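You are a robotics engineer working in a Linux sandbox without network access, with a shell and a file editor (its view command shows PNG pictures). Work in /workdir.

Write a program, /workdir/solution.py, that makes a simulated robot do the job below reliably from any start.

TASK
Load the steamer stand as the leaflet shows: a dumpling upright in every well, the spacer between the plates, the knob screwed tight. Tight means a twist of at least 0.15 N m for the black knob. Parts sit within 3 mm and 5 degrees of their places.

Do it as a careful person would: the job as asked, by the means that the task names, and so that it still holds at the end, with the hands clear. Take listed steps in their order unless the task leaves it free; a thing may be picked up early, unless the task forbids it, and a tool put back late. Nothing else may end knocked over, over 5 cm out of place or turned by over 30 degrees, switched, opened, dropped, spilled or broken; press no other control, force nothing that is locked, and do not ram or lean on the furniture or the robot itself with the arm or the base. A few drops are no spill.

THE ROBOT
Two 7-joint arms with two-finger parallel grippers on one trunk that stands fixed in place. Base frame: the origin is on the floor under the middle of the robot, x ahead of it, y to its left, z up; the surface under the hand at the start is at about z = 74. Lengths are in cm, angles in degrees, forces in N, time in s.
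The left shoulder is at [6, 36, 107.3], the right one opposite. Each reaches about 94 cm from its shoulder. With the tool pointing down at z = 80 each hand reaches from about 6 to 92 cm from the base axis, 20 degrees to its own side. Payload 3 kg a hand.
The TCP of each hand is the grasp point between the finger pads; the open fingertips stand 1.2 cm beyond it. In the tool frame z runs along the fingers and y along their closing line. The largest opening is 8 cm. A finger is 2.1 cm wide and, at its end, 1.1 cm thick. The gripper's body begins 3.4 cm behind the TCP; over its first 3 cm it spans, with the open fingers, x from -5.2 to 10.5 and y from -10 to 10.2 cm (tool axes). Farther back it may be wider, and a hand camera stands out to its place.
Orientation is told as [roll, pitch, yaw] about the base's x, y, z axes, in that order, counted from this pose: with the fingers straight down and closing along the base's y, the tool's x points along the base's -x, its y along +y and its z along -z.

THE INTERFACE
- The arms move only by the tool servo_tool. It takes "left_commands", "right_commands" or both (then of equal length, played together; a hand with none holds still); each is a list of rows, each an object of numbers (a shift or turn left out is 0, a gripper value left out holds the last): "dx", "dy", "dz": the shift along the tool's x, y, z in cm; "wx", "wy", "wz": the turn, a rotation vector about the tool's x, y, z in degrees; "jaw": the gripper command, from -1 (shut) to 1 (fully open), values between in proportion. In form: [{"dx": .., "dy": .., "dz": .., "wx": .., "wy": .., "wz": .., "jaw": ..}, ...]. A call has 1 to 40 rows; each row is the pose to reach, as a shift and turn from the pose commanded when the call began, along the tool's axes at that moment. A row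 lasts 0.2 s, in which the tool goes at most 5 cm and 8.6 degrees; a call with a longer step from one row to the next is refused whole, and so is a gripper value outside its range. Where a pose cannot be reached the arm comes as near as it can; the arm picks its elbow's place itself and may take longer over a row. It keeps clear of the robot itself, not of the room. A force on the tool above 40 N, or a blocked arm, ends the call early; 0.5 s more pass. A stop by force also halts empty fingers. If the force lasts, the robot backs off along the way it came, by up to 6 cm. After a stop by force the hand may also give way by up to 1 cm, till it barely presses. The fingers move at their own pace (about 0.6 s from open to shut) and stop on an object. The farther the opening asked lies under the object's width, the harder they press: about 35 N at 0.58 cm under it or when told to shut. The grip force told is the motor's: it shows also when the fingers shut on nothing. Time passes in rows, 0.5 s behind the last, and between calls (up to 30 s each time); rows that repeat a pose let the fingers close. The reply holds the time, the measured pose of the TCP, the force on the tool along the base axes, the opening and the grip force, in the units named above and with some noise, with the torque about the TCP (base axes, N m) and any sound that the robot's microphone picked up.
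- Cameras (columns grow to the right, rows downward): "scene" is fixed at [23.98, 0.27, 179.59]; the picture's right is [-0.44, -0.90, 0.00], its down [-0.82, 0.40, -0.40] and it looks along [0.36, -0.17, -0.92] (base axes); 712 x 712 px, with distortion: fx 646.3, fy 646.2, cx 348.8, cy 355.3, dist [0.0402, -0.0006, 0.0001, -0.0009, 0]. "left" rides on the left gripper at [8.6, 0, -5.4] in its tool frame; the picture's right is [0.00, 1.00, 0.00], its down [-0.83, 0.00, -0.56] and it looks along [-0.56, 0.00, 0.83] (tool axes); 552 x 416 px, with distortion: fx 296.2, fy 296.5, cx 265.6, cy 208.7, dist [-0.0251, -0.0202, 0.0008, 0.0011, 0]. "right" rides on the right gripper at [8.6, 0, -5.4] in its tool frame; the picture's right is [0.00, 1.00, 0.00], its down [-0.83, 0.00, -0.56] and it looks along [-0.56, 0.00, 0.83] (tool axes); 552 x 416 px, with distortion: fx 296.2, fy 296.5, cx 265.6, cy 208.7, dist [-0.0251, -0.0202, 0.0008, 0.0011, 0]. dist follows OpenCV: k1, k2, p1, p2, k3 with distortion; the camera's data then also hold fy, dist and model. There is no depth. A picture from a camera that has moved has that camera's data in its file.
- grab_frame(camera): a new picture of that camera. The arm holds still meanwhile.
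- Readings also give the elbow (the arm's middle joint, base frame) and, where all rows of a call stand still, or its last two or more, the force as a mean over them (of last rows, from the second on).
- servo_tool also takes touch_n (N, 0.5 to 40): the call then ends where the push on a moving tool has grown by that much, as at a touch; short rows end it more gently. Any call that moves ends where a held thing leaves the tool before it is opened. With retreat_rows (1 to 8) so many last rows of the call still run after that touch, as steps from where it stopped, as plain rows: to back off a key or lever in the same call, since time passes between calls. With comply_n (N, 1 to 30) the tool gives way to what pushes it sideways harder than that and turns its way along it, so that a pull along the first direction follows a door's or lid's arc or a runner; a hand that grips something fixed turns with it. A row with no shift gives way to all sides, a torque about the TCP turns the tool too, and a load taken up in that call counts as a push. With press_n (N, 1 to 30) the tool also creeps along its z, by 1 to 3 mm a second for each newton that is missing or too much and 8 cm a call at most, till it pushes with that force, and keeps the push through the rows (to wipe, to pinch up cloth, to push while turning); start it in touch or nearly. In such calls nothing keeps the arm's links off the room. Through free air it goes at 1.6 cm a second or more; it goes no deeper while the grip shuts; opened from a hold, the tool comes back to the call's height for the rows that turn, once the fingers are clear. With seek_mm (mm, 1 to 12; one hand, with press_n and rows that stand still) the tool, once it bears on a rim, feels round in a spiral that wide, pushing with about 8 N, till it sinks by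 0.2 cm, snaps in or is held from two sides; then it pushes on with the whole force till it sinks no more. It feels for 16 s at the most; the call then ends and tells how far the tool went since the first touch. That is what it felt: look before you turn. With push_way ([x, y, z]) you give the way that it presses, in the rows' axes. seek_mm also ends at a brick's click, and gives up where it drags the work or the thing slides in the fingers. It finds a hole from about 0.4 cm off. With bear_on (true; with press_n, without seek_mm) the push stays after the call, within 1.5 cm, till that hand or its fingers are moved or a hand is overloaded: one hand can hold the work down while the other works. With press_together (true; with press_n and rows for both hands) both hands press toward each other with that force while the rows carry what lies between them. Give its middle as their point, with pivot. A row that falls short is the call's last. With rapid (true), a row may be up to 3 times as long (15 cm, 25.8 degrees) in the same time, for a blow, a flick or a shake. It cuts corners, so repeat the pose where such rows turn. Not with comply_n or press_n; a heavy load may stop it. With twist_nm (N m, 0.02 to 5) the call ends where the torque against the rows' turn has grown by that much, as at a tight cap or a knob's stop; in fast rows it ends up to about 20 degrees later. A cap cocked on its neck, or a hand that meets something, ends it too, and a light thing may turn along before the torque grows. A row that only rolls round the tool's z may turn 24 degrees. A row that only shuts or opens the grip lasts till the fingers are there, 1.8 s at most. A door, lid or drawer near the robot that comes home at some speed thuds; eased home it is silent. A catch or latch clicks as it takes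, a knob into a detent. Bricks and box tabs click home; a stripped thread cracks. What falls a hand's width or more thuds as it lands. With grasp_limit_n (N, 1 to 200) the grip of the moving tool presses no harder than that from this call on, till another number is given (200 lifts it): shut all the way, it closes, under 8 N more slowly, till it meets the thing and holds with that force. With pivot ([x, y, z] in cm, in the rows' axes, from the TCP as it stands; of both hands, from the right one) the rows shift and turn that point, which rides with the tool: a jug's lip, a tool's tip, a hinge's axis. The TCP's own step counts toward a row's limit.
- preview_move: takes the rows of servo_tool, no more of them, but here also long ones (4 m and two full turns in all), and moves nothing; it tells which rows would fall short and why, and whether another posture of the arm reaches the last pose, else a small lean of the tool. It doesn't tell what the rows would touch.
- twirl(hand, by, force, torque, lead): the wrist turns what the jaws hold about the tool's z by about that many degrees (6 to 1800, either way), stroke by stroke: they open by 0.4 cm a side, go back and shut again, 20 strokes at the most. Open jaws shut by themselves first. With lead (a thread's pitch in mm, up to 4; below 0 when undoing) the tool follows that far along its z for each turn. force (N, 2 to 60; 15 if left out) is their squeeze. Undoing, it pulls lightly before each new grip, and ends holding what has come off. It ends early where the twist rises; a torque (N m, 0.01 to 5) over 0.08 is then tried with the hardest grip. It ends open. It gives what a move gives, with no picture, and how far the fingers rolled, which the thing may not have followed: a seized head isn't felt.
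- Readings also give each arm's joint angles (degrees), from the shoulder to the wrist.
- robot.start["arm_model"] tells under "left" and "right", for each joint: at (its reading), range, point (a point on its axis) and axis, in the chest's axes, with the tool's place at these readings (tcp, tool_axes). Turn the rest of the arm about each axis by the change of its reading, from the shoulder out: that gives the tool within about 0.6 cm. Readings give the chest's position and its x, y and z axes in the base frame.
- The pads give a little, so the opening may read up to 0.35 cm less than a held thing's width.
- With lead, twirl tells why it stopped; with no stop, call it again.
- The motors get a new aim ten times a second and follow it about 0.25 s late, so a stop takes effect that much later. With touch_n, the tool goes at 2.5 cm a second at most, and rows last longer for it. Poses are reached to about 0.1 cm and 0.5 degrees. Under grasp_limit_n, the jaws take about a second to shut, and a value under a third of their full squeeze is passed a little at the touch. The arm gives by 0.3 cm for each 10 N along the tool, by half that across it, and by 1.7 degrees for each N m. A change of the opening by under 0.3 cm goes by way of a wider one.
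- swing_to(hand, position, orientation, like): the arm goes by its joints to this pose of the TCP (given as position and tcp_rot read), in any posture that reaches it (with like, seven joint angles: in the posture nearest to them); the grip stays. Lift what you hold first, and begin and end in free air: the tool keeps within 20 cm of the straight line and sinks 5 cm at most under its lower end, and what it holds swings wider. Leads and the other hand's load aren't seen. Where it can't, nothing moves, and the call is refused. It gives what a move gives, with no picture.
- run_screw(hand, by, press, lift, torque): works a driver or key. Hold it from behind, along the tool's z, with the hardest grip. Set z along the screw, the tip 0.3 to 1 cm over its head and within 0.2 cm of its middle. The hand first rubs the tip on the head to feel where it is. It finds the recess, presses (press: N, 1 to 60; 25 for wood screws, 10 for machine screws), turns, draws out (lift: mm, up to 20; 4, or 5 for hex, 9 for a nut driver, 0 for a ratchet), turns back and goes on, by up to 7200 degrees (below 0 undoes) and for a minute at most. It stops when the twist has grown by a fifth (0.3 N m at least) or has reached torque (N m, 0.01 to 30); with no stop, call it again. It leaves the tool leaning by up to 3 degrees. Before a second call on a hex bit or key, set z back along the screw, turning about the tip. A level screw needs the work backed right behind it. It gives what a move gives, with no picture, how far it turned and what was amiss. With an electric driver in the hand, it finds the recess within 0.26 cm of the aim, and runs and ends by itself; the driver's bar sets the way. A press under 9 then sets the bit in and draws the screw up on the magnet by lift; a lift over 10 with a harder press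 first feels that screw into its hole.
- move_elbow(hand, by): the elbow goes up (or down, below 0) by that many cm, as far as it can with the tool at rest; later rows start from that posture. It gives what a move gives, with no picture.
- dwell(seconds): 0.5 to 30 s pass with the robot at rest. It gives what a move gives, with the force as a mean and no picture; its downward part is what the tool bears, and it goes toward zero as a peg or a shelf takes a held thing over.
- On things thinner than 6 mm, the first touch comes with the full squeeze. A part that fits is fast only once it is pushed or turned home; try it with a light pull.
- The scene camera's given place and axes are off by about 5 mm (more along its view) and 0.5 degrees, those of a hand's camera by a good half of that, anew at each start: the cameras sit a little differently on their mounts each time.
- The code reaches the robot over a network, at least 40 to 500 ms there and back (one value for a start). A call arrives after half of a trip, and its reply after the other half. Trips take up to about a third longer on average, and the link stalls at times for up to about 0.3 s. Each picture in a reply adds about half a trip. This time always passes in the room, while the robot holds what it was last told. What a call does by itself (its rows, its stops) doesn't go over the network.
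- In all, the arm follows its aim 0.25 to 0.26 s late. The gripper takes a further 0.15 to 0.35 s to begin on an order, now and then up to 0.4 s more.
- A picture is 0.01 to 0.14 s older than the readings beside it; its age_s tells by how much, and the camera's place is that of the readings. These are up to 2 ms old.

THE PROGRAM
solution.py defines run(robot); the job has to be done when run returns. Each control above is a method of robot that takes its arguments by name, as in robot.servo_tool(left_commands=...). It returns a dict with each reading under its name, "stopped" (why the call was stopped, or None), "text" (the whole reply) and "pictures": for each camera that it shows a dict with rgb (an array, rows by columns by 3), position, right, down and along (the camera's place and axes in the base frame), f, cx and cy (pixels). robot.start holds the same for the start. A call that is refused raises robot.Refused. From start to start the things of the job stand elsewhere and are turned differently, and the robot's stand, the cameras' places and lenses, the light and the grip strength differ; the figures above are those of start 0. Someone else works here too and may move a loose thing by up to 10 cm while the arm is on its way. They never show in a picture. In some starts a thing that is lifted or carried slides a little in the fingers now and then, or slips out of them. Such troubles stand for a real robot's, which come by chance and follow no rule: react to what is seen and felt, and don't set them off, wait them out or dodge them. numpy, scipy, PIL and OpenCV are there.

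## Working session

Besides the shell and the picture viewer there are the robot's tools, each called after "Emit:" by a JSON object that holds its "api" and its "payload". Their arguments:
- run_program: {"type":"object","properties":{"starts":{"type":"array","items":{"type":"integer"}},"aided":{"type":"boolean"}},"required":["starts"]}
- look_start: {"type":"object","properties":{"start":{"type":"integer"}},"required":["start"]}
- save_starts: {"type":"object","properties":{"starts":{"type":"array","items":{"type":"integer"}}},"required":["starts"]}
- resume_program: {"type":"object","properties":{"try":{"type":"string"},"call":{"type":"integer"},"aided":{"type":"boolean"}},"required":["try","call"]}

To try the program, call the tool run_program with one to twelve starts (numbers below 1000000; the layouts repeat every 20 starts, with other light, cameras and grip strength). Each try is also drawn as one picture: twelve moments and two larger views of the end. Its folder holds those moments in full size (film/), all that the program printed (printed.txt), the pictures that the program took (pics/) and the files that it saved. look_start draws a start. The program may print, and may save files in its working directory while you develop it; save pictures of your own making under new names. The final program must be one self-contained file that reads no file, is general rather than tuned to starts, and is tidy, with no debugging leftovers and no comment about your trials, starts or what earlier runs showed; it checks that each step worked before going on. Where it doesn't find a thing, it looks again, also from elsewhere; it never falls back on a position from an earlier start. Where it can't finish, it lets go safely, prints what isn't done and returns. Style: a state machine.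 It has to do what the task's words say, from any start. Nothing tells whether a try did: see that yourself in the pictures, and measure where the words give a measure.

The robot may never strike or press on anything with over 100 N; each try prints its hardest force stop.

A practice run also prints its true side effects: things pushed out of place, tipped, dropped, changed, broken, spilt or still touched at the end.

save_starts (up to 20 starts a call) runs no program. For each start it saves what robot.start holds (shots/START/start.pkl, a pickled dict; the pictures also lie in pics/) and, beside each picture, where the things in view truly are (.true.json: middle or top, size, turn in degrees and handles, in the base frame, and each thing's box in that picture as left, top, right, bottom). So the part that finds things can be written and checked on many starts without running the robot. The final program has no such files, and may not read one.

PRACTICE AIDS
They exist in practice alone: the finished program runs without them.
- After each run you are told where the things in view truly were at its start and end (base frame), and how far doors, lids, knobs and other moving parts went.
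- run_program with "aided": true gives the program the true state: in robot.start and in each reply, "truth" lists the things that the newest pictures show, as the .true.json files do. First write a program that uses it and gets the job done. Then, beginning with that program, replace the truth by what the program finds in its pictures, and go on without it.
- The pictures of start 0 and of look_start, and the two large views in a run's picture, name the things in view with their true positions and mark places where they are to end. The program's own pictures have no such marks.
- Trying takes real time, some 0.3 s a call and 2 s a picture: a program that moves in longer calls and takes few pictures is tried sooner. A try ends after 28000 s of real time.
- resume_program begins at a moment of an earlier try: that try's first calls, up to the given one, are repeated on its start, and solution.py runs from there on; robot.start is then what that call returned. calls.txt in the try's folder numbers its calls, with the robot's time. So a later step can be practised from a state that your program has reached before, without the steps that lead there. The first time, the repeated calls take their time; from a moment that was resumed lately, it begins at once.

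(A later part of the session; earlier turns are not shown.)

Emit:
{"api": "run_program", "payload": {"starts": [19,30,36,23,24], "aided": true}}

```text
start 19: the program ran to its end; ended at 1570 s after 726 calls; force stops 0; side effects: none; picture: runs/031_start19/film.png
truly, at the start (base frame, cm): steamer stand middle [61.0, 7.0, 81.4], turned -90.0 degrees; steamer plate middle [74.5, 24.0, 76.8], turned -90.0 degrees; rice dumpling middle [55.0, -9.0, 76.9], turned -90.0 degrees; rice dumpling middle [55.0, -18.5, 76.9], turned -53.0 degrees; rice dumpling middle [55.0, -28.0, 76.9], turned -16.0 degrees; steamer plate middle [58.0, 34.0, 76.8], turned -90.0 degrees; rice dumpling middle [65.0, -9.0, 76.9], turned -90.0 degrees; rice dumpling middle [65.0, -18.5, 76.9], turned -53.0 degrees; rice dumpling middle [64.2, -26.1, 76.9], turned -139.0 degrees; brass spacer middle [75.0, -7.7, 76.1], turned -75.0 degrees; black knob middle [77.0, 42.0, 76.4], turned -90.0 degrees; brown board middle [66.0, 7.0, 74.5], turned -90.0 degrees
truly, at the end (base frame, cm): steamer stand middle [61.0, 8.6, 81.4], turned -97.0 degrees; steamer plate middle [61.0, 8.6, 84.8], turned -177.0 degrees; rice dumpling middle [65.2, 6.4, 79.5], turned 141.0 degrees; rice dumpling middle [56.8, 10.8, 85.3], turned -72.0 degrees; rice dumpling middle [61.3, 4.1, 85.3], turned -110.0 degrees; steamer plate middle [61.0, 8.5, 79.0], turned 3.0 degrees; rice dumpling middle [57.1, 6.1, 79.5], turned 103.0 degrees; rice dumpling middle [65.0, 11.1, 85.3], turned -121.0 degrees; black knob middle [61.0, 8.6, 88.0], turned -107.0 degrees; orange t-shirt middle [58.8, 66.2, 77.8]; blue plastic basin middle [69.5, 65.7, 76.5], turned -90.0 degrees; checked towel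 middle [79.3, 66.5, 76.9]
dumplings: the dumpling slipped out of the fingers
dumplings: forced drop
dumplings: forced drop
dumplings: forced drop
dumplings: the dumpling has moved
dumplings: the dumpling slipped out of the fingers
dumplings: the dumpling does not stand upright
The steamer stand is loaded and its knob is tight.

start 30: the program ran to its end; ended at 1537 s after 639 calls; force stops 0; side effects: none; picture: runs/031_start30/film.png
truly, at the start (base frame, cm): steamer stand middle [51.0, 2.0, 81.4], turned -90.0 degrees; steamer plate middle [64.5, 19.0, 76.8], turned -90.0 degrees; rice dumpling middle [45.0, -14.0, 76.9], turned -90.0 degrees; rice dumpling middle [45.0, -23.5, 76.9], turned -53.0 degrees; rice dumpling middle [46.6, -33.1, 76.9], turned -119.0 degrees; steamer plate middle [48.0, 29.0, 76.8], turned -90.0 degrees; rice dumpling middle [56.5, -15.7, 76.9], turned 70.0 degrees; rice dumpling middle [55.0, -23.5, 76.9], turned -53.0 degrees; rice dumpling middle [55.0, -33.0, 76.9], turned -16.0 degrees; brass spacer middle [68.4, -14.4, 76.1], turned 86.0 degrees; black knob middle [67.0, 37.0, 76.4], turned -90.0 degrees; brown board middle [56.0, 2.0, 74.5], turned -90.0 degrees
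truly, at the end (base frame, cm): steamer stand middle [50.5, 2.2, 81.4], turned -89.0 degrees; steamer plate middle [50.5, 2.3, 84.8], turned -49.0 degrees; rice dumpling middle [49.7, 6.8, 79.5], turned -44.0 degrees; rice dumpling middle [46.2, 3.7, 85.3], turned -84.0 degrees; rice dumpling middle [54.0, 5.5, 85.3], turned -112.0 degrees; steamer plate middle [50.4, 2.2, 79.0], turned 131.0 degrees; rice dumpling middle [47.0, -0.8, 79.5], turned -70.0 degrees; rice dumpling middle [54.8, 0.7, 79.5], turned 42.0 degrees; rice dumpling middle [51.3, -2.1, 85.3], turned 17.0 degrees; brass spacer middle [50.5, 2.2, 81.9], turned 129.0 degrees; black knob middle [50.5, 2.2, 88.0], turned -112.0 degrees; orange t-shirt middle [48.8, 61.2, 77.8]; blue plastic basin middle [59.5, 60.7, 76.5], turned -90.0 degrees; checked towel middle [69.3, 61.5, 76.9]
dumplings: forced drop
dumplings: the dumpling does not stand upright
dumplings: forced drop
dumplings: forced drop
dumplings: the dumpling does not stand upright
The steamer stand is loaded and its knob is tight.

start 36: the program ran to its end; ended at 3768 s after 1551 calls; force stops 0; side effects: none; picture: runs/031_start36/film.png
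truly, at the start (base frame, cm): steamer stand middle [61.0, 7.0, 81.4], turned -90.0 degrees; steamer plate middle [74.5, 24.0, 76.8], turned -90.0 degrees; rice dumpling middle [55.0, -9.0, 76.9], turned -90.0 degrees; rice dumpling middle [55.0, -18.5, 76.9], turned -53.0 degrees; rice dumpling middle [54.8, -25.8, 76.9], turned 146.0 degrees; steamer plate middle [58.0, 34.0, 76.8], turned -90.0 degrees; rice dumpling middle [65.0, -9.0, 76.9], turned -90.0 degrees; rice dumpling middle [65.0, -18.5, 76.9], turned -53.0 degrees; rice dumpling middle [65.0, -28.0, 76.9], turned -16.0 degrees; brass spacer middle [76.1, -8.5, 76.1], turned 13.0 degrees; black knob middle [77.7, 35.9, 76.4], turned -65.0 degrees; brown board middle [66.0, 7.0, 74.5], turned -90.0 degrees
truly, at the end (base frame, cm): steamer plate middle [61.1, 7.4, 84.8], turned -174.0 degrees; rice dumpling middle [57.4, 4.9, 79.5], turned -38.0 degrees; rice dumpling middle [56.9, 9.3, 85.3], turned 178.0 degrees; rice dumpling middle [61.7, 2.9, 85.3], turned 47.0 degrees; steamer plate middle [61.1, 7.4, 79.0], turned 7.0 degrees; rice dumpling middle [64.9, 10.3, 85.3], turned -16.0 degrees; black knob middle [61.1, 7.4, 88.0], turned -18.0 degrees; orange t-shirt middle [58.8, 66.2, 77.8]; blue plastic basin middle [69.5, 65.7, 76.5], turned -90.0 degrees; checked towel middle [79.3, 66.5, 76.9]
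dumplings: forced drop
dumplings: the dumpling does not stand upright
stand_up: the dumpling slipped out of the fingers
dumplings: the dumpling does not stand upright
dumplings: forced drop
dumplings: forced drop
dumplings: the dumpling does not stand upright
The steamer stand is loaded and its knob is tight.

start 23: the program ran to its end; ended at 1603 s after 754 calls; force stops 0; side effects: none; picture: runs/031_start23/film.png
truly, at the start (base frame, cm): steamer stand middle [56.0, -3.0, 81.4], turned -90.0 degrees; steamer plate middle [69.5, 14.0, 76.8], turned -90.0 degrees; rice dumpling middle [50.0, -19.0, 76.9], turned -90.0 degrees; rice dumpling middle [50.0, -28.5, 76.9], turned -53.0 degrees; rice dumpling middle [50.0, -38.0, 76.9], turned -16.0 degrees; steamer plate middle [53.0, 24.0, 76.8], turned -90.0 degrees; rice dumpling middle [60.0, -19.0, 76.9], turned -90.0 degrees; rice dumpling middle [60.0, -28.5, 76.9], turned -53.0 degrees; rice dumpling middle [60.0, -38.0, 76.9], turned -16.0 degrees; brass spacer middle [72.0, -19.0, 76.1], turned -90.0 degrees; black knob middle [72.0, 32.0, 76.4], turned -90.0 degrees; brown board middle [61.0, -3.0, 74.5], turned -90.0 degrees
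truly, at the end (base frame, cm): steamer stand middle [55.8, -0.5, 81.4], turned -92.0 degrees; steamer plate middle [55.8, -0.4, 84.8], turned -58.0 degrees; rice dumpling middle [51.8, -2.8, 79.5], turned -118.0 degrees; rice dumpling middle [51.8, 1.4, 85.3], turned -55.0 degrees; rice dumpling middle [59.8, 2.1, 85.3], turned -19.0 degrees; steamer plate middle [55.9, -0.4, 79.0], turned 2.0 degrees; rice dumpling middle [60.0, -2.7, 79.5], turned -39.0 degrees; rice dumpling middle [56.1, -5.0, 85.3], turned -3.0 degrees; black knob middle [55.8, -0.5, 88.0], turned -119.0 degrees; orange t-shirt middle [53.8, 56.2, 77.8]; blue plastic basin middle [64.5, 55.7, 76.5], turned -90.0 degrees; checked towel middle [74.3, 56.5, 76.9]
lower_plate: the plate slipped out of the fingers
recover: the left hand did not get through: stopped in row 1 (left hand): the held thing left the tool; the commanded pose is now the measured one
dumplings: forced drop
dumplings: the dumpling does not stand upright
dumplings: forced drop
dumplings: the dumpling slipped out of the fingers
dumplings: forced drop
The steamer stand is loaded and its knob is tight.

start 24: the program ran to its end; ended at 1567 s after 755 calls; force stops 0; side effects: none; picture: runs/031_start24/film.png
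truly, at the start (base frame, cm): steamer stand middle [71.7, 1.9, 81.4], turned -90.0 degrees; steamer plate middle [85.1, 18.9, 76.8], turned -90.0 degrees; rice dumpling middle [65.7, -14.1, 76.9], turned -90.0 degrees; rice dumpling middle [65.4, -25.5, 76.9], turned 130.0 degrees; rice dumpling middle [65.8, -33.1, 76.9], turned -16.0 degrees; steamer plate middle [68.6, 28.9, 76.8], turned -90.0 degrees; rice dumpling middle [75.7, -14.1, 76.9], turned -90.0 degrees; rice dumpling middle [75.8, -23.6, 76.9], turned -53.0 degrees; rice dumpling middle [75.8, -33.1, 76.9], turned -16.0 degrees; brass spacer middle [87.7, -14.1, 76.1], turned -90.0 degrees; black knob middle [86.3, 34.1, 76.4], turned -111.0 degrees; brown board middle [76.7, 1.9, 74.5], turned -90.0 degrees
truly, at the end (base frame, cm): steamer stand middle [70.9, 2.4, 81.4], turned -90.0 degrees; steamer plate middle [70.9, 2.4, 84.8], turned 179.0 degrees; rice dumpling middle [66.8, 0.3, 79.5], turned 47.0 degrees; rice dumpling middle [70.9, -2.1, 85.3], turned 9.0 degrees; steamer plate middle [70.8, 2.4, 79.0], turned 119.0 degrees; rice dumpling middle [83.6, -1.3, 76.9], turned 21.0 degrees; rice dumpling middle [67.0, 4.8, 85.3], turned -74.0 degrees; black knob middle [86.3, 34.1, 76.4], turned -111.0 degrees; blue plastic basin middle [79.5, 60.7, 76.5], turned -90.0 degrees; checked towel middle [89.3, 61.5, 76.9]
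lower_plate: the plate had to be brought to a better place first
dumplings: forced drop
dumplings: forced drop
dumplings: the fingers did not close on the dumpling
dumplings: the dumpling slipped out of the fingers
dumplings: forced drop
dumplings: the dumpling does not stand upright
upper_plate: the plate has slid in the fingers
dumplings: the hand cannot get at the dumpling
dumplings: the hand cannot get at the dumpling
dumplings: the hand cannot get at the dumpling
dumplings: the hand cannot get at the dumpling
dumplings: the hand cannot get at the dumpling
dumplings: the hand cannot get at the dumpling
dumplings: the hand cannot get at the dumpling
dumplings: the hand cannot get at the dumpling
dumplings: the hand cannot get at the dumpling
Not done. Still to be loaded: knob (1), dumpling (1). The knob is not tight.
```

```bash
cd /workdir; for s in 36 19 30 23 24; do echo == $s; dev/lg 031_start$s 0 9000 200 | grep -E "SETBACK|TOPPLED\? stand|TOPPLED\? grasp \(|stand_up.*lower_and_let_go/slide|ROUND.*'0.[345].*ROUND" | sed -e 's/F \[[^]]*\] Tz [-0-9.]* //; s/lower_and_let_go\///; s/op .* HELD/HELD/' | cut -c1-150 | head -90; done
```

```text
== 36
 225.4 SETBACK forced drop d/carry_to
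 304.8 TOPPLED? grasp (49,array([ 57.29, -5.72, 75.03,268.34])) 3 truth tilt 124 [57.6,-5.3,76.4]
 304.8 SETBACK the dumpling does not stand upright d/grasp
 361.2 TOPPLED? stand_up (124,array([57.26,-5.58,75.03,39.32])) 3 truth tilt 124 [57.6,-5.3,76.4]
 402.2 r stand_up/set_aside/set_down/slide [57.2,-5.91,76.62] [-0.1,0.1,100.1] HELD [-0.54 0.11 0.22] tilt 124 yaw -61 ['STOP18: touch
 446.2 TOPPLED? stand_up (124,array([ 57.22, -5.91, 75.03,107.99])) 3 truth tilt 124 [57.0,-5.4,76.4]
 486.9 r stand_up/set_aside/set_down/slide [57.2,-6.33,76.55] [-0.3,-0.1,20.0] HELD [-0.02 0.35 0.15] tilt 125 yaw 18 ['STOP18: touch
 531.0 TOPPLED? stand_up (124,array([ 57.28, -6.55, 75.03,105.74])) 3 truth tilt 124 [57.1,-6.0,76.4]
 570.8 r stand_up/set_aside/set_down/slide [57.39,-7.0,76.92] [0.1,0.0,19.6] HELD [0.17 0.38 0.52] tilt 132 yaw 22 ['STOP16: touch
 614.7 TOPPLED? stand_up (124,array([ 57.33, -7.37, 75.03,108.17])) 3 truth tilt 124 [57.1,-6.9,76.4]
 642.9 SETBACK the dumpling slipped out of the fingers stand_up/set_aside/set_down/travel/rise/go
 705.6 TOPPLED? grasp (124,array([ 57.4 , -7.76, 75.03,108.62])) 3 truth tilt 124 [57.3,-7.3,76.4]
 705.6 SETBACK the dumpling does not stand upright d/grasp
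 755.9 TOPPLED? stand_up (124,array([ 57.47, -7.78, 75.03,109.35])) 3 truth tilt 124 [57.3,-7.3,76.4]
 795.0 r stand_up/set_aside/set_down/slide [57.49,-8.17,76.63] [0.3,-0.3,98.6] HELD [-0.69 0.09 0.23] tilt 125 yaw -57 ['STOP17: touch
 839.1 TOPPLED? stand_up (124,array([ 57.53, -7.97, 75.03,110.79])) 3 truth tilt 124 [57.3,-7.5,76.4]
 878.0 r stand_up/set_aside/set_down/slide [57.51,-8.27,76.71] [-0.1,0.1,98.4] HELD [-0.6 0.13 0.31] tilt 125 yaw -55 ['STOP17: touch
 922.9 TOPPLED? stand_up (124,array([ 57.48, -8.18, 75.03,111.3 ])) 3 truth tilt 124 [57.3,-7.7,76.4]
 962.1 r stand_up/set_aside/set_down/slide [57.63,-8.59,76.5] [-0.1,0.1,97.9] HELD [-0.72 0.13 0.1 ] tilt 125 yaw -54 ['STOP17: touch
1013.6 TOPPLED? stand_up (124,array([ 57.66, -8.42, 75.03,111.57])) 3 truth tilt 124 [57.4,-7.9,76.4]
1054.8 r stand_up/set_aside/set_down/slide [57.81,-8.76,76.66] [0.0,-0.3,97.7] HELD [-0.58 0.13 0.26] tilt 125 yaw -54 ['STOP17: touch
1097.7 TOPPLED? stand_up (124,array([ 57.85, -8.65, 75.03,112.75])) 3 truth tilt 124 [57.6,-8.2,76.4]
1136.4 r stand_up/set_aside/set_down/slide [57.89,-8.98,76.58] [-0.2,-0.2,97.5] HELD [-0.5 0.13 0.18] tilt 125 yaw -54 ['STOP18: touch
1186.3 TOPPLED? stand_up (124,array([ 57.94, -8.95, 75.03,113.41])) 3 truth tilt 124 [57.7,-8.5,76.4]
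1224.7 r stand_up/set_aside/set_down/slide [58.03,-9.24,76.59] [0.2,-0.1,87.2] HELD [-0.53 0.26 0.19] tilt 125 yaw -43 ['STOP17: touch
1268.3 TOPPLED? stand_up (124,array([ 58.06, -9.19, 75.03,113.55])) 3 truth tilt 124 [57.8,-8.7,76.4]
1307.4 r stand_up/set_aside/set_down/slide [58.09,-9.46,76.56] [0.2,-0.3,97.2] HELD [-0.58 0.12 0.16] tilt 125 yaw -52 ['STOP17: touch
1352.8 TOPPLED? stand_up (124,array([ 58.13, -9.43, 75.03,113. ])) 3 truth tilt 124 [57.9,-8.9,76.4]
1392.8 r stand_up/set_aside/set_down/slide [58.15,-9.76,76.73] [0.1,-0.2,86.6] HELD [-0.65 0.19 0.33] tilt 124 yaw -53 ['STOP17: touch
1442.2 TOPPLED? stand_up (124,array([ 58.23, -9.65, 75.03,103.75])) 3 truth tilt 124 [58.0,-9.1,76.4]
1480.8 r stand_up/set_aside/set_down/slide [58.27,-9.76,76.62] [0.2,0.3,86.6] HELD [-0.45 0.2 0.22] tilt 125 yaw -52 ['STOP18: touch
1524.8 TOPPLED? stand_up (124,array([ 58.31, -9.77, 75.03,102.92])) 3 truth tilt 124 [58.2,-9.3,76.4]
1565.1 r stand_up/set_aside/set_down/slide [58.35,-9.99,76.7] [0.0,0.4,86.3] HELD [-0.48 0.18 0.3 ] tilt 125 yaw -52 ['STOP17: touch
1610.3 TOPPLED? stand_up (124,array([ 58.38, -9.99, 75.03,103.12])) 3 truth tilt 124 [58.3,-9.5,76.4]
1650.1 r stand_up/set_aside/set_down/slide [58.47,-10.4,76.66] [0.3,-0.2,86.2] HELD [-0.59 0.11 0.26] tilt 124 yaw -52 ['STOP17: touch
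1701.7 TOPPLED? stand_up (124,array([ 58.5 ,-10.24, 75.03,103.39])) 3 truth tilt 124 [58.3,-9.8,76.4]
1741.2 r stand_up/set_aside/set_down/slide [58.6,-10.7,76.65] [0.1,0.0,86.1] HELD [-0.69 0.15 0.25] tilt 125 yaw -51 ['STOP17: touch
1784.9 TOPPLED? stand_up (124,array([ 58.65,-10.54, 75.03,102.8 ])) 3 truth tilt 124 [58.5,-10.0,76.4]
1822.2 r stand_up/set_aside/set_down/slide [58.66,-10.75,76.65] [-0.2,0.1,85.4] HELD [-0.44 0.2 0.25] tilt 125 yaw -51 ['STOP18: touch
1866.1 TOPPLED? stand_up (124,array([ 58.74,-10.79, 75.03,104.51])) 3 truth tilt 124 [58.6,-10.3,76.4]
1905.4 r stand_up/set_aside/set_down/slide [58.75,-11.09,76.64] [-0.1,0.2,85.1] HELD [-0.58 0.2 0.24] tilt 125 yaw -51 ['STOP18: touch
1955.3 TOPPLED? stand_up (124,array([ 58.82,-11.03, 75.03,103.52])) 3 truth tilt 124 [58.7,-10.5,76.4]
1993.0 r stand_up/set_aside/set_down/slide [58.82,-11.23,76.73] [-0.2,-0.3,84.8] HELD [-0.42 0.16 0.33] tilt 125 yaw -51 ['STOP17: touch
2036.3 TOPPLED? stand_up (124,array([ 58.92,-11.24, 75.03,103. ])) 3 truth tilt 124 [58.8,-10.7,76.4]
2071.5 r stand_up/set_aside/set_down/slide [58.84,-11.59,76.64] [0.3,0.2,84.9] HELD [-0.48 0.18 0.24] tilt 125 yaw -51 ['STOP17: touch
2113.5 TOPPLED? stand_up (124,array([ 58.88,-11.58, 75.03,103.65])) 3 truth tilt 124 [58.7,-11.1,76.4]
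2152.9 r stand_up/set_aside/set_down/slide [58.91,-11.91,76.68] [0.0,-0.2,84.7] HELD [-0.5 0.16 0.28] tilt 125 yaw -50 ['STOP17: touch
2202.1 TOPPLED? stand_up (124,array([ 58.97,-11.85, 75.03,103.57])) 3 truth tilt 124 [58.8,-11.4,76.4]
2228.7 r stand_up/slide [59.02,-11.76,77.01] [-0.1,-24.4,104.6] HELD [-0.78 -0.08 0.14] tilt 48 yaw -117 ['STOP12: touch
2281.1 TOPPLED? stand_up (49,array([ 58.91,-11.43, 75.03,103.87])) 3 truth tilt 49 [58.8,-11.0,77.2]
2307.9 r stand_up/slide [59.03,-11.35,76.45] [0.0,-10.1,104.6] HELD [-0.25 -0.01 -0.51] tilt 0 yaw -128 ['STOP16: touch
2358.2 TOPPLED? stand_up None 3 truth tilt 0 [59.0,-11.2,76.9]
2439.8 SETBACK forced drop d/carry_to
2635.5 TOPPLED? stand_up (124,array([ 68.97,-11.06, 75.03,284.22])) 3 truth tilt 124 [69.1,-11.5,76.4]
2670.9 r stand_up/slide [68.97,-11.16,77.08] [0.0,-23.9,-68.6] HELD [-0.68 -0.11 0.06] tilt 48 yaw 117 ['STOP12: touch
2713.8 TOPPLED? stand_up (49,array([ 69.32,-11.38, 75.03,288.83])) 3 truth tilt 49 [69.4,-11.8,77.2]
2744.8 r stand_up/slide [69.26,-11.24,76.56] [-0.1,10.3,-68.8] HELD [-0.06 -0.02 -0.56] tilt 6 yaw 125 ['STOP14: touch
2788.2 TOPPLED? stand_up None 3 truth tilt 0 [69.3,-11.3,76.9]
3010.1 SETBACK forced drop d/carry_to
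3071.3 TOPPLED? grasp (49,array([ 57.28,-15.01, 75.03,142.83])) 3 truth tilt 124 [57.8,-14.8,76.4]
3071.3 SETBACK the dumpling does not stand upright d/grasp
3115.7 TOPPLED? stand_up (124,array([ 57.42,-15.14, 75.03, 36.87])) 3 truth tilt 124 [57.8,-14.8,76.4]
3164.2 r stand_up/set_aside/set_down/slide [72.41,-18.38,76.62] [-0.2,-0.1,-44.7] HELD [-0.57 -0.16 0.22] tilt 124 yaw -104 ['STOP17: touch
3206.9 TOPPLED? stand_up (124,array([ 72.46,-18.5 , 75.03,300.72])) 3 truth tilt 124 [72.7,-18.9,76.4]
3236.7 r stand_up/slide [72.5,-18.56,77.02] [0.1,53.0,104.6] HELD [ 0.66 -0.23 0.41] tilt 49 yaw 94 ['STOP13: touch
3281.2 TOPPLED? stand_up (49,array([ 72.98,-18.66, 75.03,309.54])) 3 truth tilt 49 [73.2,-19.0,77.2]
3314.2 r stand_up/slide [72.85,-18.49,76.52] [-0.1,-23.9,-55.6] HELD [-0.44 0.06 -0.55] tilt 7 yaw -120 ['STOP14: touch
3358.4 TOPPLED? stand_up None 3 truth tilt 0 [72.8,-18.6,76.9]
== 19
 162.2 SETBACK the dumpling slipped out of the fingers d/carry_to/carry_to/travel/rise/go
 227.7 SETBACK forced drop d/carry_to
 356.2 SETBACK forced drop d/carry_to
 545.0 TOPPLED? stand_up None 3 truth tilt 0 [72.5,-16.4,76.9]
 636.8 SETBACK forced drop d/carry_to
 685.6 SETBACK the dumpling has moved d/grasp
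 964.5 SETBACK the dumpling slipped out of the fingers d/carry_to/carry_to/travel/rise/go
1054.1 TOPPLED? grasp (124,array([ 63.02,-34.06, 75.04, 26.42])) 3 truth tilt 124 [63.4,-34.0,76.4]
1054.1 SETBACK the dumpling does not stand upright d/grasp
1095.0 TOPPLED? stand_up (124,array([ 63. ,-34.19, 75.04, 29.86])) 3 truth tilt 124 [63.4,-34.0,76.4]
1143.2 r stand_up/set_aside/set_down/slide [65.31,-21.45,76.84] [-0.2,-15.3,-36.4] HELD [0.22 0.34 0.29] tilt 129 yaw 145 ['STOP18: touch
1183.1 TOPPLED? stand_up (124,array([ 65.35,-21.65, 75.04, 83.23])) 3 truth tilt 124 [65.4,-21.2,76.4]
1208.2 r stand_up/slide [65.39,-21.52,76.99] [-0.1,-23.9,83.8] HELD [-0.66 -0.04 0.06] tilt 48 yaw 156 ['STOP13: touch
1253.8 TOPPLED? stand_up (49,array([ 65.36,-21.22, 75.04, 84.84])) 3 truth tilt 49 [65.4,-20.8,77.2]
1276.2 r stand_up/slide [65.28,-21.41,76.53] [0.0,-24.0,84.0] HELD [-0.42 0. -0.43] tilt 3 yaw 163 ['STOP15: touch
1321.5 TOPPLED? stand_up None 3 truth tilt 0 [65.3,-21.3,76.9]
== 30
 237.7 SETBACK forced drop d/carry_to
 304.3 TOPPLED? grasp (49,array([ 54.73,-11.15, 75.04,119.72])) 3 truth tilt 49 [54.5,-10.7,77.2]
 304.3 SETBACK the dumpling does not stand upright d/grasp
 351.2 TOPPLED? stand_up (49,array([ 54.72,-11.08, 75.04,119.07])) 3 truth tilt 49 [54.5,-10.7,77.2]
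 383.8 r stand_up/slide [54.65,-11.04,76.59] [0.1,42.1,-63.0] HELD [ 0.42 0.02 -0.58] tilt 7 yaw 128 ['STOP12: touch
 430.1 TOPPLED? stand_up None 3 truth tilt 0 [54.9,-11.3,76.9]
 536.5 SETBACK forced drop d/carry_to
 755.5 TOPPLED? stand_up None 3 truth tilt 0 [58.8,-18.8,76.9]
 970.8 SETBACK forced drop d/carry_to
1033.7 TOPPLED? grasp (49,array([ 44.94,-23.1 , 75.04,300.42])) 3 truth tilt 49 [45.3,-23.2,77.2]
1033.7 SETBACK the dumpling does not stand upright d/grasp
1093.8 TOPPLED? stand_up (49,array([ 44.95,-23.01, 75.04,327.88])) 3 truth tilt 49 [45.3,-23.2,77.2]
1122.6 r stand_up/slide [44.76,-22.83,76.5] [0.0,-24.1,-31.6] HELD [-0.55 -0.02 -0.52] tilt 3 yaw -18 ['STOP14: touch
1181.3 TOPPLED? stand_up None 3 truth tilt 0 [44.9,-22.9,76.9]
== 23
 108.4 SETBACK the plate slipped out of the fingers LP/rise/go
 109.2 SETBACK the left hand did not get through: STOP1: the held thing left the tool; the commanded pose is now the measured one recover/clear_hands/
 255.4 SETBACK forced drop d/carry_to
 312.1 TOPPLED? grasp (124,array([ 51.38,-16.45, 75.07, 78.56])) 3 truth tilt 124 [51.5,-16.0,76.4]
 312.1 SETBACK the dumpling does not stand upright d/grasp
 353.3 TOPPLED? stand_up (124,array([ 51.39,-16.52, 75.07, 79.06])) 3 truth tilt 124 [51.5,-16.0,76.4]
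 392.9 r stand_up/set_aside/set_down/slide [50.5,19.88,76.68] [0.2,0.0,131.5] HELD [-0.51 -0.05 0.28] tilt 124 yaw -72 ['STOP17: touch
 438.8 TOPPLED? stand_up (124,array([ 50.38, 19.95, 75.07,126.32])) 3 truth tilt 124 [50.2,20.3,76.4]
 462.9 l stand_up/slide [50.46,20.05,76.95] [0.2,52.6,-49.7] HELD [0.63 0. 0.42] tilt 48 yaw 64 ['STOP13: touch
 509.1 TOPPLED? stand_up (49,array([ 50.14, 20.26, 75.07,134.68])) 3 truth tilt 49 [49.9,20.6,77.2]
 538.6 r stand_up/slide [50.32,20.2,76.52] [-0.2,-24.0,132.2] HELD [-0.42 0.02 -0.56] tilt 3 yaw -128 ['STOP14: touch
 585.9 TOPPLED? stand_up None 3 truth tilt 0 [50.2,20.3,76.9]
 682.3 SETBACK forced drop d/carry_to
 837.1 TOPPLED? stand_up (124,array([ 66.32,-23.63, 75.07,286.19])) 3 truth tilt 124 [66.5,-24.1,76.4]
 867.0 r stand_up/slide [66.35,-23.72,77.06] [0.1,-23.7,-88.1] HELD [-0.72 0.13 0.06] tilt 49 yaw 62 ['STOP12: touch
 910.1 TOPPLED? stand_up (49,array([ 66.78,-23.9 , 75.07,297.14])) 3 truth tilt 49 [67.0,-24.2,77.2]
 938.3 r stand_up/slide [66.76,-23.84,76.69] [-0.1,10.1,-79.2] HELD [-0.09 0.11 -0.53] tilt 13 yaw 30 ['STOP14: touch
 979.3 TOPPLED? stand_up None 3 truth tilt 0 [66.4,-23.9,76.9]
1017.5 SETBACK the dumpling slipped out of the fingers d/carry_to/carry_to/travel/rise/go
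1084.8 SETBACK forced drop d/carry_to
== 24
 119.5 SETBACK the plate had to be brought to a better place first LP/fetch
 268.4 SETBACK forced drop d/carry_to
 381.2 SETBACK forced drop d/carry_to
 464.2 SETBACK the fingers did not close on the dumpling d/grasp/close_on/grip
 528.9 SETBACK the dumpling slipped out of the fingers d/carry_to/carry_to/travel/rise/go
 594.3 SETBACK forced drop d/carry_to
 646.9 TOPPLED? grasp (124,array([ 75.35,-29.05, 75.06,336.13])) 3 truth tilt 124 [75.7,-29.2,76.4]
 646.9 SETBACK the dumpling does not stand upright d/grasp
 693.1 TOPPLED? stand_up (124,array([ 75.31,-28.97, 75.06,333.67])) 3 truth tilt 124 [75.7,-29.2,76.4]
 728.1 r stand_up/set_aside/set_down/slide [71.51,-18.75,76.7] [0.0,-0.1,24.5] HELD [ 0.2 -0.41 0.3 ] tilt 126 yaw -80 ['STOP17: touch
 767.6 TOPPLED? stand_up (124,array([ 71.42,-18.64, 75.06,274.73])) 3 truth tilt 124 [71.5,-19.1,76.4]
 794.5 r stand_up/slide [71.51,-18.67,76.96] [-0.1,-23.9,-75.3] HELD [-0.72 -0.07 -0.05] tilt 48 yaw 161 ['STOP12: touch
 835.8 TOPPLED? stand_up (49,array([ 71.86,-18.9 , 75.06,281.01])) 3 truth tilt 49 [71.9,-19.3,77.2]
 864.6 r stand_up/slide [72.05,-18.91,76.52] [0.2,0.1,-75.7] HELD [-0.2 0. -0.48] tilt 3 yaw 160 ['STOP15: touch
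 904.6 TOPPLED? stand_up None 3 truth tilt 0 [72.1,-19.1,76.9]
1037.4 SETBACK the plate has slid in the fingers UP/plate_in_hand
1249.1 SETBACK the hand cannot get at the dumpling d/fetch
1287.7 SETBACK the hand cannot get at the dumpling d/fetch
1325.4 SETBACK the hand cannot get at the dumpling d/fetch
1362.7 SETBACK the hand cannot get at the dumpling d/fetch
1406.5 SETBACK the hand cannot get at the dumpling d/fetch
1445.0 SETBACK the hand cannot get at the dumpling d/fetch
1483.6 SETBACK the hand cannot get at the dumpling d/fetch
1521.8 SETBACK the hand cannot get at the dumpling d/fetch
1560.1 SETBACK the hand cannot get at the dumpling d/fetch
```

```bash
cd /workdir; dev/lg 031_start24 440 466 210 | sed -e 's/Tz [-0-9.]* //' | tail -22; dev/lg 031_start24 500 530 210 | grep -E "MEAS|TOPP|grip"; echo; dev/lg 031_start19 672 686 210 | sed -e 's/Tz [-0-9.]* //' | tail -12;  dev/lg 031_start19 700 800 210 | grep -E "MEAS (sight|grasp)|TOPP|grip"; echo; dev/lg 031_start24 1010 1040 210 | sed -e 's/Tz [-0-9.]* //' | tail -14
```

```text
 443.6 r d/open [70.82,2.41,92.38] [-0.2,0.1,110.4] F [0.0,0.4,-0.8] op 5.94 ff 0.0 
 446.8 r d/travel/go [67.87,-12.64,92.53] [0.2,8.4,23.5] F [0.1,0.1,0.5] op 5.94 ff 0.1 
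 449.9 r d/travel/go [65.46,-25.46,92.51] [0.1,14.7,-49.8] F [0.1,-0.6,-0.7] op 5.94 ff 0.2 
 449.9 PIC 65 right d/sight/look
 449.9 MEAS sight dumpling [ 65.41 -25.5 75.06 0. 0. 0. ] score 1.00 from guess 0.10 ERR [ 0.01 -0. 0.06] yaw 0.0 tilt 0
 449.9 MEAS sight dumpling [ 65.41 -25.5 75.06 0. 0. 0. ] score 1.00 from guess 0.13 ERR [ 0.01 -0. 0.06] yaw 0.0 tilt 0
 452.8 r d/grasp/hover/go [65.31,-25.53,82.0] [0.0,14.8,-49.8] F [0.8,0.0,-0.4] op 5.94 ff 0.0 
 452.8 PIC 66 right d/grasp/look
 452.8 MEAS grasp dumpling [ 65.93 -25.8 75.06 0. 0. 0. ] score 0.59 from guess 0.60 ERR [-5.57 0.7 0.06] yaw 0.0 tilt 0
 455.9 r d/grasp/straddle/go [65.89,-25.75,77.04] [-0.3,15.3,-49.9] F [-0.6,0.1,-0.3] op 5.94 ff 0.1 
 455.9 PIC 67 right d/grasp/look
 455.9 TOPPLED? grasp None 3 truth tilt 0 [71.5,-26.5,76.9]
 455.9 MEAS grasp dumpling [ 66.37 -26.09 75.06 0. 0. 0. ] score 0.75 from guess 0.53 ERR [-5.13 0.41 0.06] yaw 0.0 tilt 0
 462.8 r d/grasp/close_on/grip [65.88,-25.75,77.04] [-0.3,15.3,-50.2] F [0.4,-0.1,-0.1] op 0.02 ff 31.0 
 464.2 r d/grasp/close_on/grip/open [65.88,-25.75,77.04] [-0.3,15.3,-50.2] F [-0.5,0.0,0.0] op 6.06 ff 0.0 
 464.2 SETBACK the fingers did not close on the dumpling d/grasp/close_on/grip
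 513.5 MEAS sight dumpling [ 71.47 -26.54 75.06 0. 0. 0. ] score 1.00 from guess 0.07 ERR [-0.03 -0.04 0.06] yaw 0.0 tilt 0
 513.5 MEAS sight dumpling [ 71.47 -26.54 75.06 0. 0. 0. ] score 1.00 from guess 0.13 ERR [-0.03 -0.04 0.06] yaw 0.0 tilt 0
 517.3 MEAS grasp dumpling [ 71.48 -26.53 75.06 0. 0. 0. ] score 0.81 from guess 0.02 ERR [-0.02 -0.03 0.06] yaw 0.0 tilt 0
 521.2 TOPPLED? grasp None 3 truth tilt 0 [71.5,-26.5,76.9]
 521.2 MEAS grasp dumpling [ 71.48 -26.52 75.06 0. 0. 0. ] score 0.67 from guess 0.01 ERR [-0.02 -0.02 0.06] yaw 0.0 tilt 0
 526.4 r d/grasp/close_on/grip [71.42,-26.48,77.12] [0.1,21.8,-21.9] F [0.1,-0.9,-0.3] Tz 0.01 op 3.52 ff 8.9 

 674.7 r gather_strays/circle/travel/go [61.05,8.86,92.44] [-0.2,0.5,119.1] F [-0.4,-0.2,0.8] op 7.97 ff 0.1 
 674.7 PIC 92 right gather_strays/circle/look
 674.7 ROUND [('0.61',array([57.53, 5.93,77.54]),'0.1'),('0.51',array([60.03,13.68,77.54]),'0.2')]
 679.4 r d/open [61.05,8.86,92.44] [-0.2,0.5,119.1] F [0.4,0.5,0.3] op 6.09 ff 0.1 
 682.5 r d/travel/go [72.52,-15.39,92.37] [0.1,15.1,57.1] F [-0.6,-0.8,-0.8] op 6.09 ff 0.1 
 682.5 PIC 93 right d/sight/look
 682.5 MEAS sight dumpling [ 72.6 -15.46 75.04 0. 0. 0. ] score 0.93 from guess 0.15 ERR [-0. 0.04 0.04] yaw 0.0 tilt 0
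 682.5 MEAS sight dumpling [ 72.6 -15.45 75.04 0. 0. 0. ] score 0.93 from guess 0.05 ERR [-0. 0.05 0.04] yaw 0.0 tilt 0
 685.6 r d/grasp/hover/go [72.57,-15.46,82.03] [0.1,15.1,57.1] F [-0.3,0.2,-0.2] op 6.09 ff 0.1 
 685.6 PIC 94 right d/grasp/look
 685.6 MEAS grasp dumpling [ 72.48 -15.55 75.04 0. 0. 0. ] score 0.02 from guess 0.15 ERR [ 4.48 -8.85 0.04] yaw 0.0 tilt 0
 685.6 SETBACK the dumpling has moved d/grasp
 733.6 MEAS sight dumpling [67.97 -6.64 75.04 0. 0. 0. ] score 0.93 from guess 0.06 ERR [-0.03 0.06 0.04] yaw 0.0 tilt 0
 733.6 MEAS sight dumpling [67.97 -6.65 75.04 0. 0. 0. ] score 0.93 from guess 0.22 ERR [-0.03 0.05 0.04] yaw 0.0 tilt 0
 736.7 MEAS grasp dumpling [67.92 -6.64 75.04 0. 0. 0. ] score 0.71 from guess 0.05 ERR [-0.08 0.06 0.04] yaw 0.0 tilt 0
 740.0 TOPPLED? grasp None 3 truth tilt 0 [68.0,-6.7,76.9]
 740.0 MEAS grasp dumpling [67.84 -6.62 75.04 0. 0. 0. ] score 0.68 from guess 0.09 ERR [-0.16 0.08 0.04] yaw 0.0 tilt 0
 744.7 r d/grasp/close_on/grip [67.92,-6.64,76.99] [0.1,15.0,5.2] F [-0.6,-0.6,0.5] Tz 0.0 op 3.68 ff 7.3 
 777.1 MEAS sight spacer [74.99 -7.67 75.04 0. 0. 0. ] score 0.96 from guess 0.19 ERR [-0.01 0.03 0.04] yaw 0.0 tilt 0
 777.1 MEAS sight spacer [74.99 -7.67 75.04 0. 0. 0. ] score 0.94 from guess 0.09 ERR [-0.01 0.03 0.04] yaw 0.0 tilt 0
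 779.9 MEAS grasp spacer [74.97 -7.66 75.04 0. 0. 0. ] score 1.00 from guess 0.02 ERR [-0.03 0.04 0.04] yaw 0.0 tilt 0
 783.3 TOPPLED? grasp None 3 truth tilt 0 [75.0,-7.7,76.1]
 783.3 MEAS grasp spacer [74.92 -7.68 75.04 0. 0. 0. ] score 1.00 from guess 0.06 ERR [-0.08 0.02 0.04] yaw 0.0 tilt 0
 787.0 r spacer/grasp/close_on/grip [74.92,-7.75,77.21] [-0.2,-0.2,42.4] F [0.3,-0.1,2.5] Tz -0.01 op 2.13 ff 10.0 

1026.2 PIC 140 left UP/sight/look
1026.2 MEAS sight plate [85.15 18.95 75.06 -0. 0. 0. ] score 1.00 from guess 0.26 ERR [0.05 0.05 0.06] yaw -0.0 tilt 0
1026.2 MEAS sight plate [85.15 18.95 75.06 0.01 0. 0. ] score 1.00 from guess 0.46 ERR [0.05 0.05 0.06] yaw 0.0 tilt 0
1030.6 l UP/grasp/hover/go [85.14,18.82,83.11] [0.0,-20.0,-22.3] F [-0.9,-0.6,1.0] op 4.0 ff 0.2 
1030.6 PIC 141 left UP/grasp/look
1030.6 MEAS grasp plate [85.1 18.97 75.06 0.19 0. 0. ] score 0.79 from guess 0.05 ERR [0. 0.07 0.06] yaw 0.2 tilt 0
1034.9 l UP/grasp/straddle/go [85.1,18.94,78.1] [-0.1,-19.9,-21.8] F [-0.6,-0.8,-0.7] op 4.0 ff 0.1 
1034.9 PIC 142 left UP/grasp/look
1034.9 MEAS grasp plate [84.97 18.92 75.06 -0.64 0. 0. ] score 0.68 from guess 0.14 ERR [-0.13 0.02 0.06] yaw -0.6 tilt 0
1037.4 l UP/grasp/close_on/grip [85.18,18.88,78.07] [-0.1,-19.9,-21.8] F [-0.7,0.1,0.9] op 1.9 ff 41.0 
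1037.4 PIC 143 left UP/plate_in_hand/look
1037.4 MEAS plate_in_hand plate [85.06 18.81 75.48 29.06 -2.73 -2.98] score 0.48 from guess 0.10 ERR [-0.04 -0.09 0.48] yaw 29.1 tilt 0
1037.4 SETBACK the plate has slid in the fingers UP/plate_in_hand
1039.5 l recover/clear_hands/lower_and_let_go/slide [85.15,18.89,78.06] [-0.1,-19.9,-21.8] F [-0.7,-0.4,0.6] op 1.84 ff 41.2 HELD [ 0.48 -0.01 1.17] tilt 0 yaw -68 ['STOP2: touch
```

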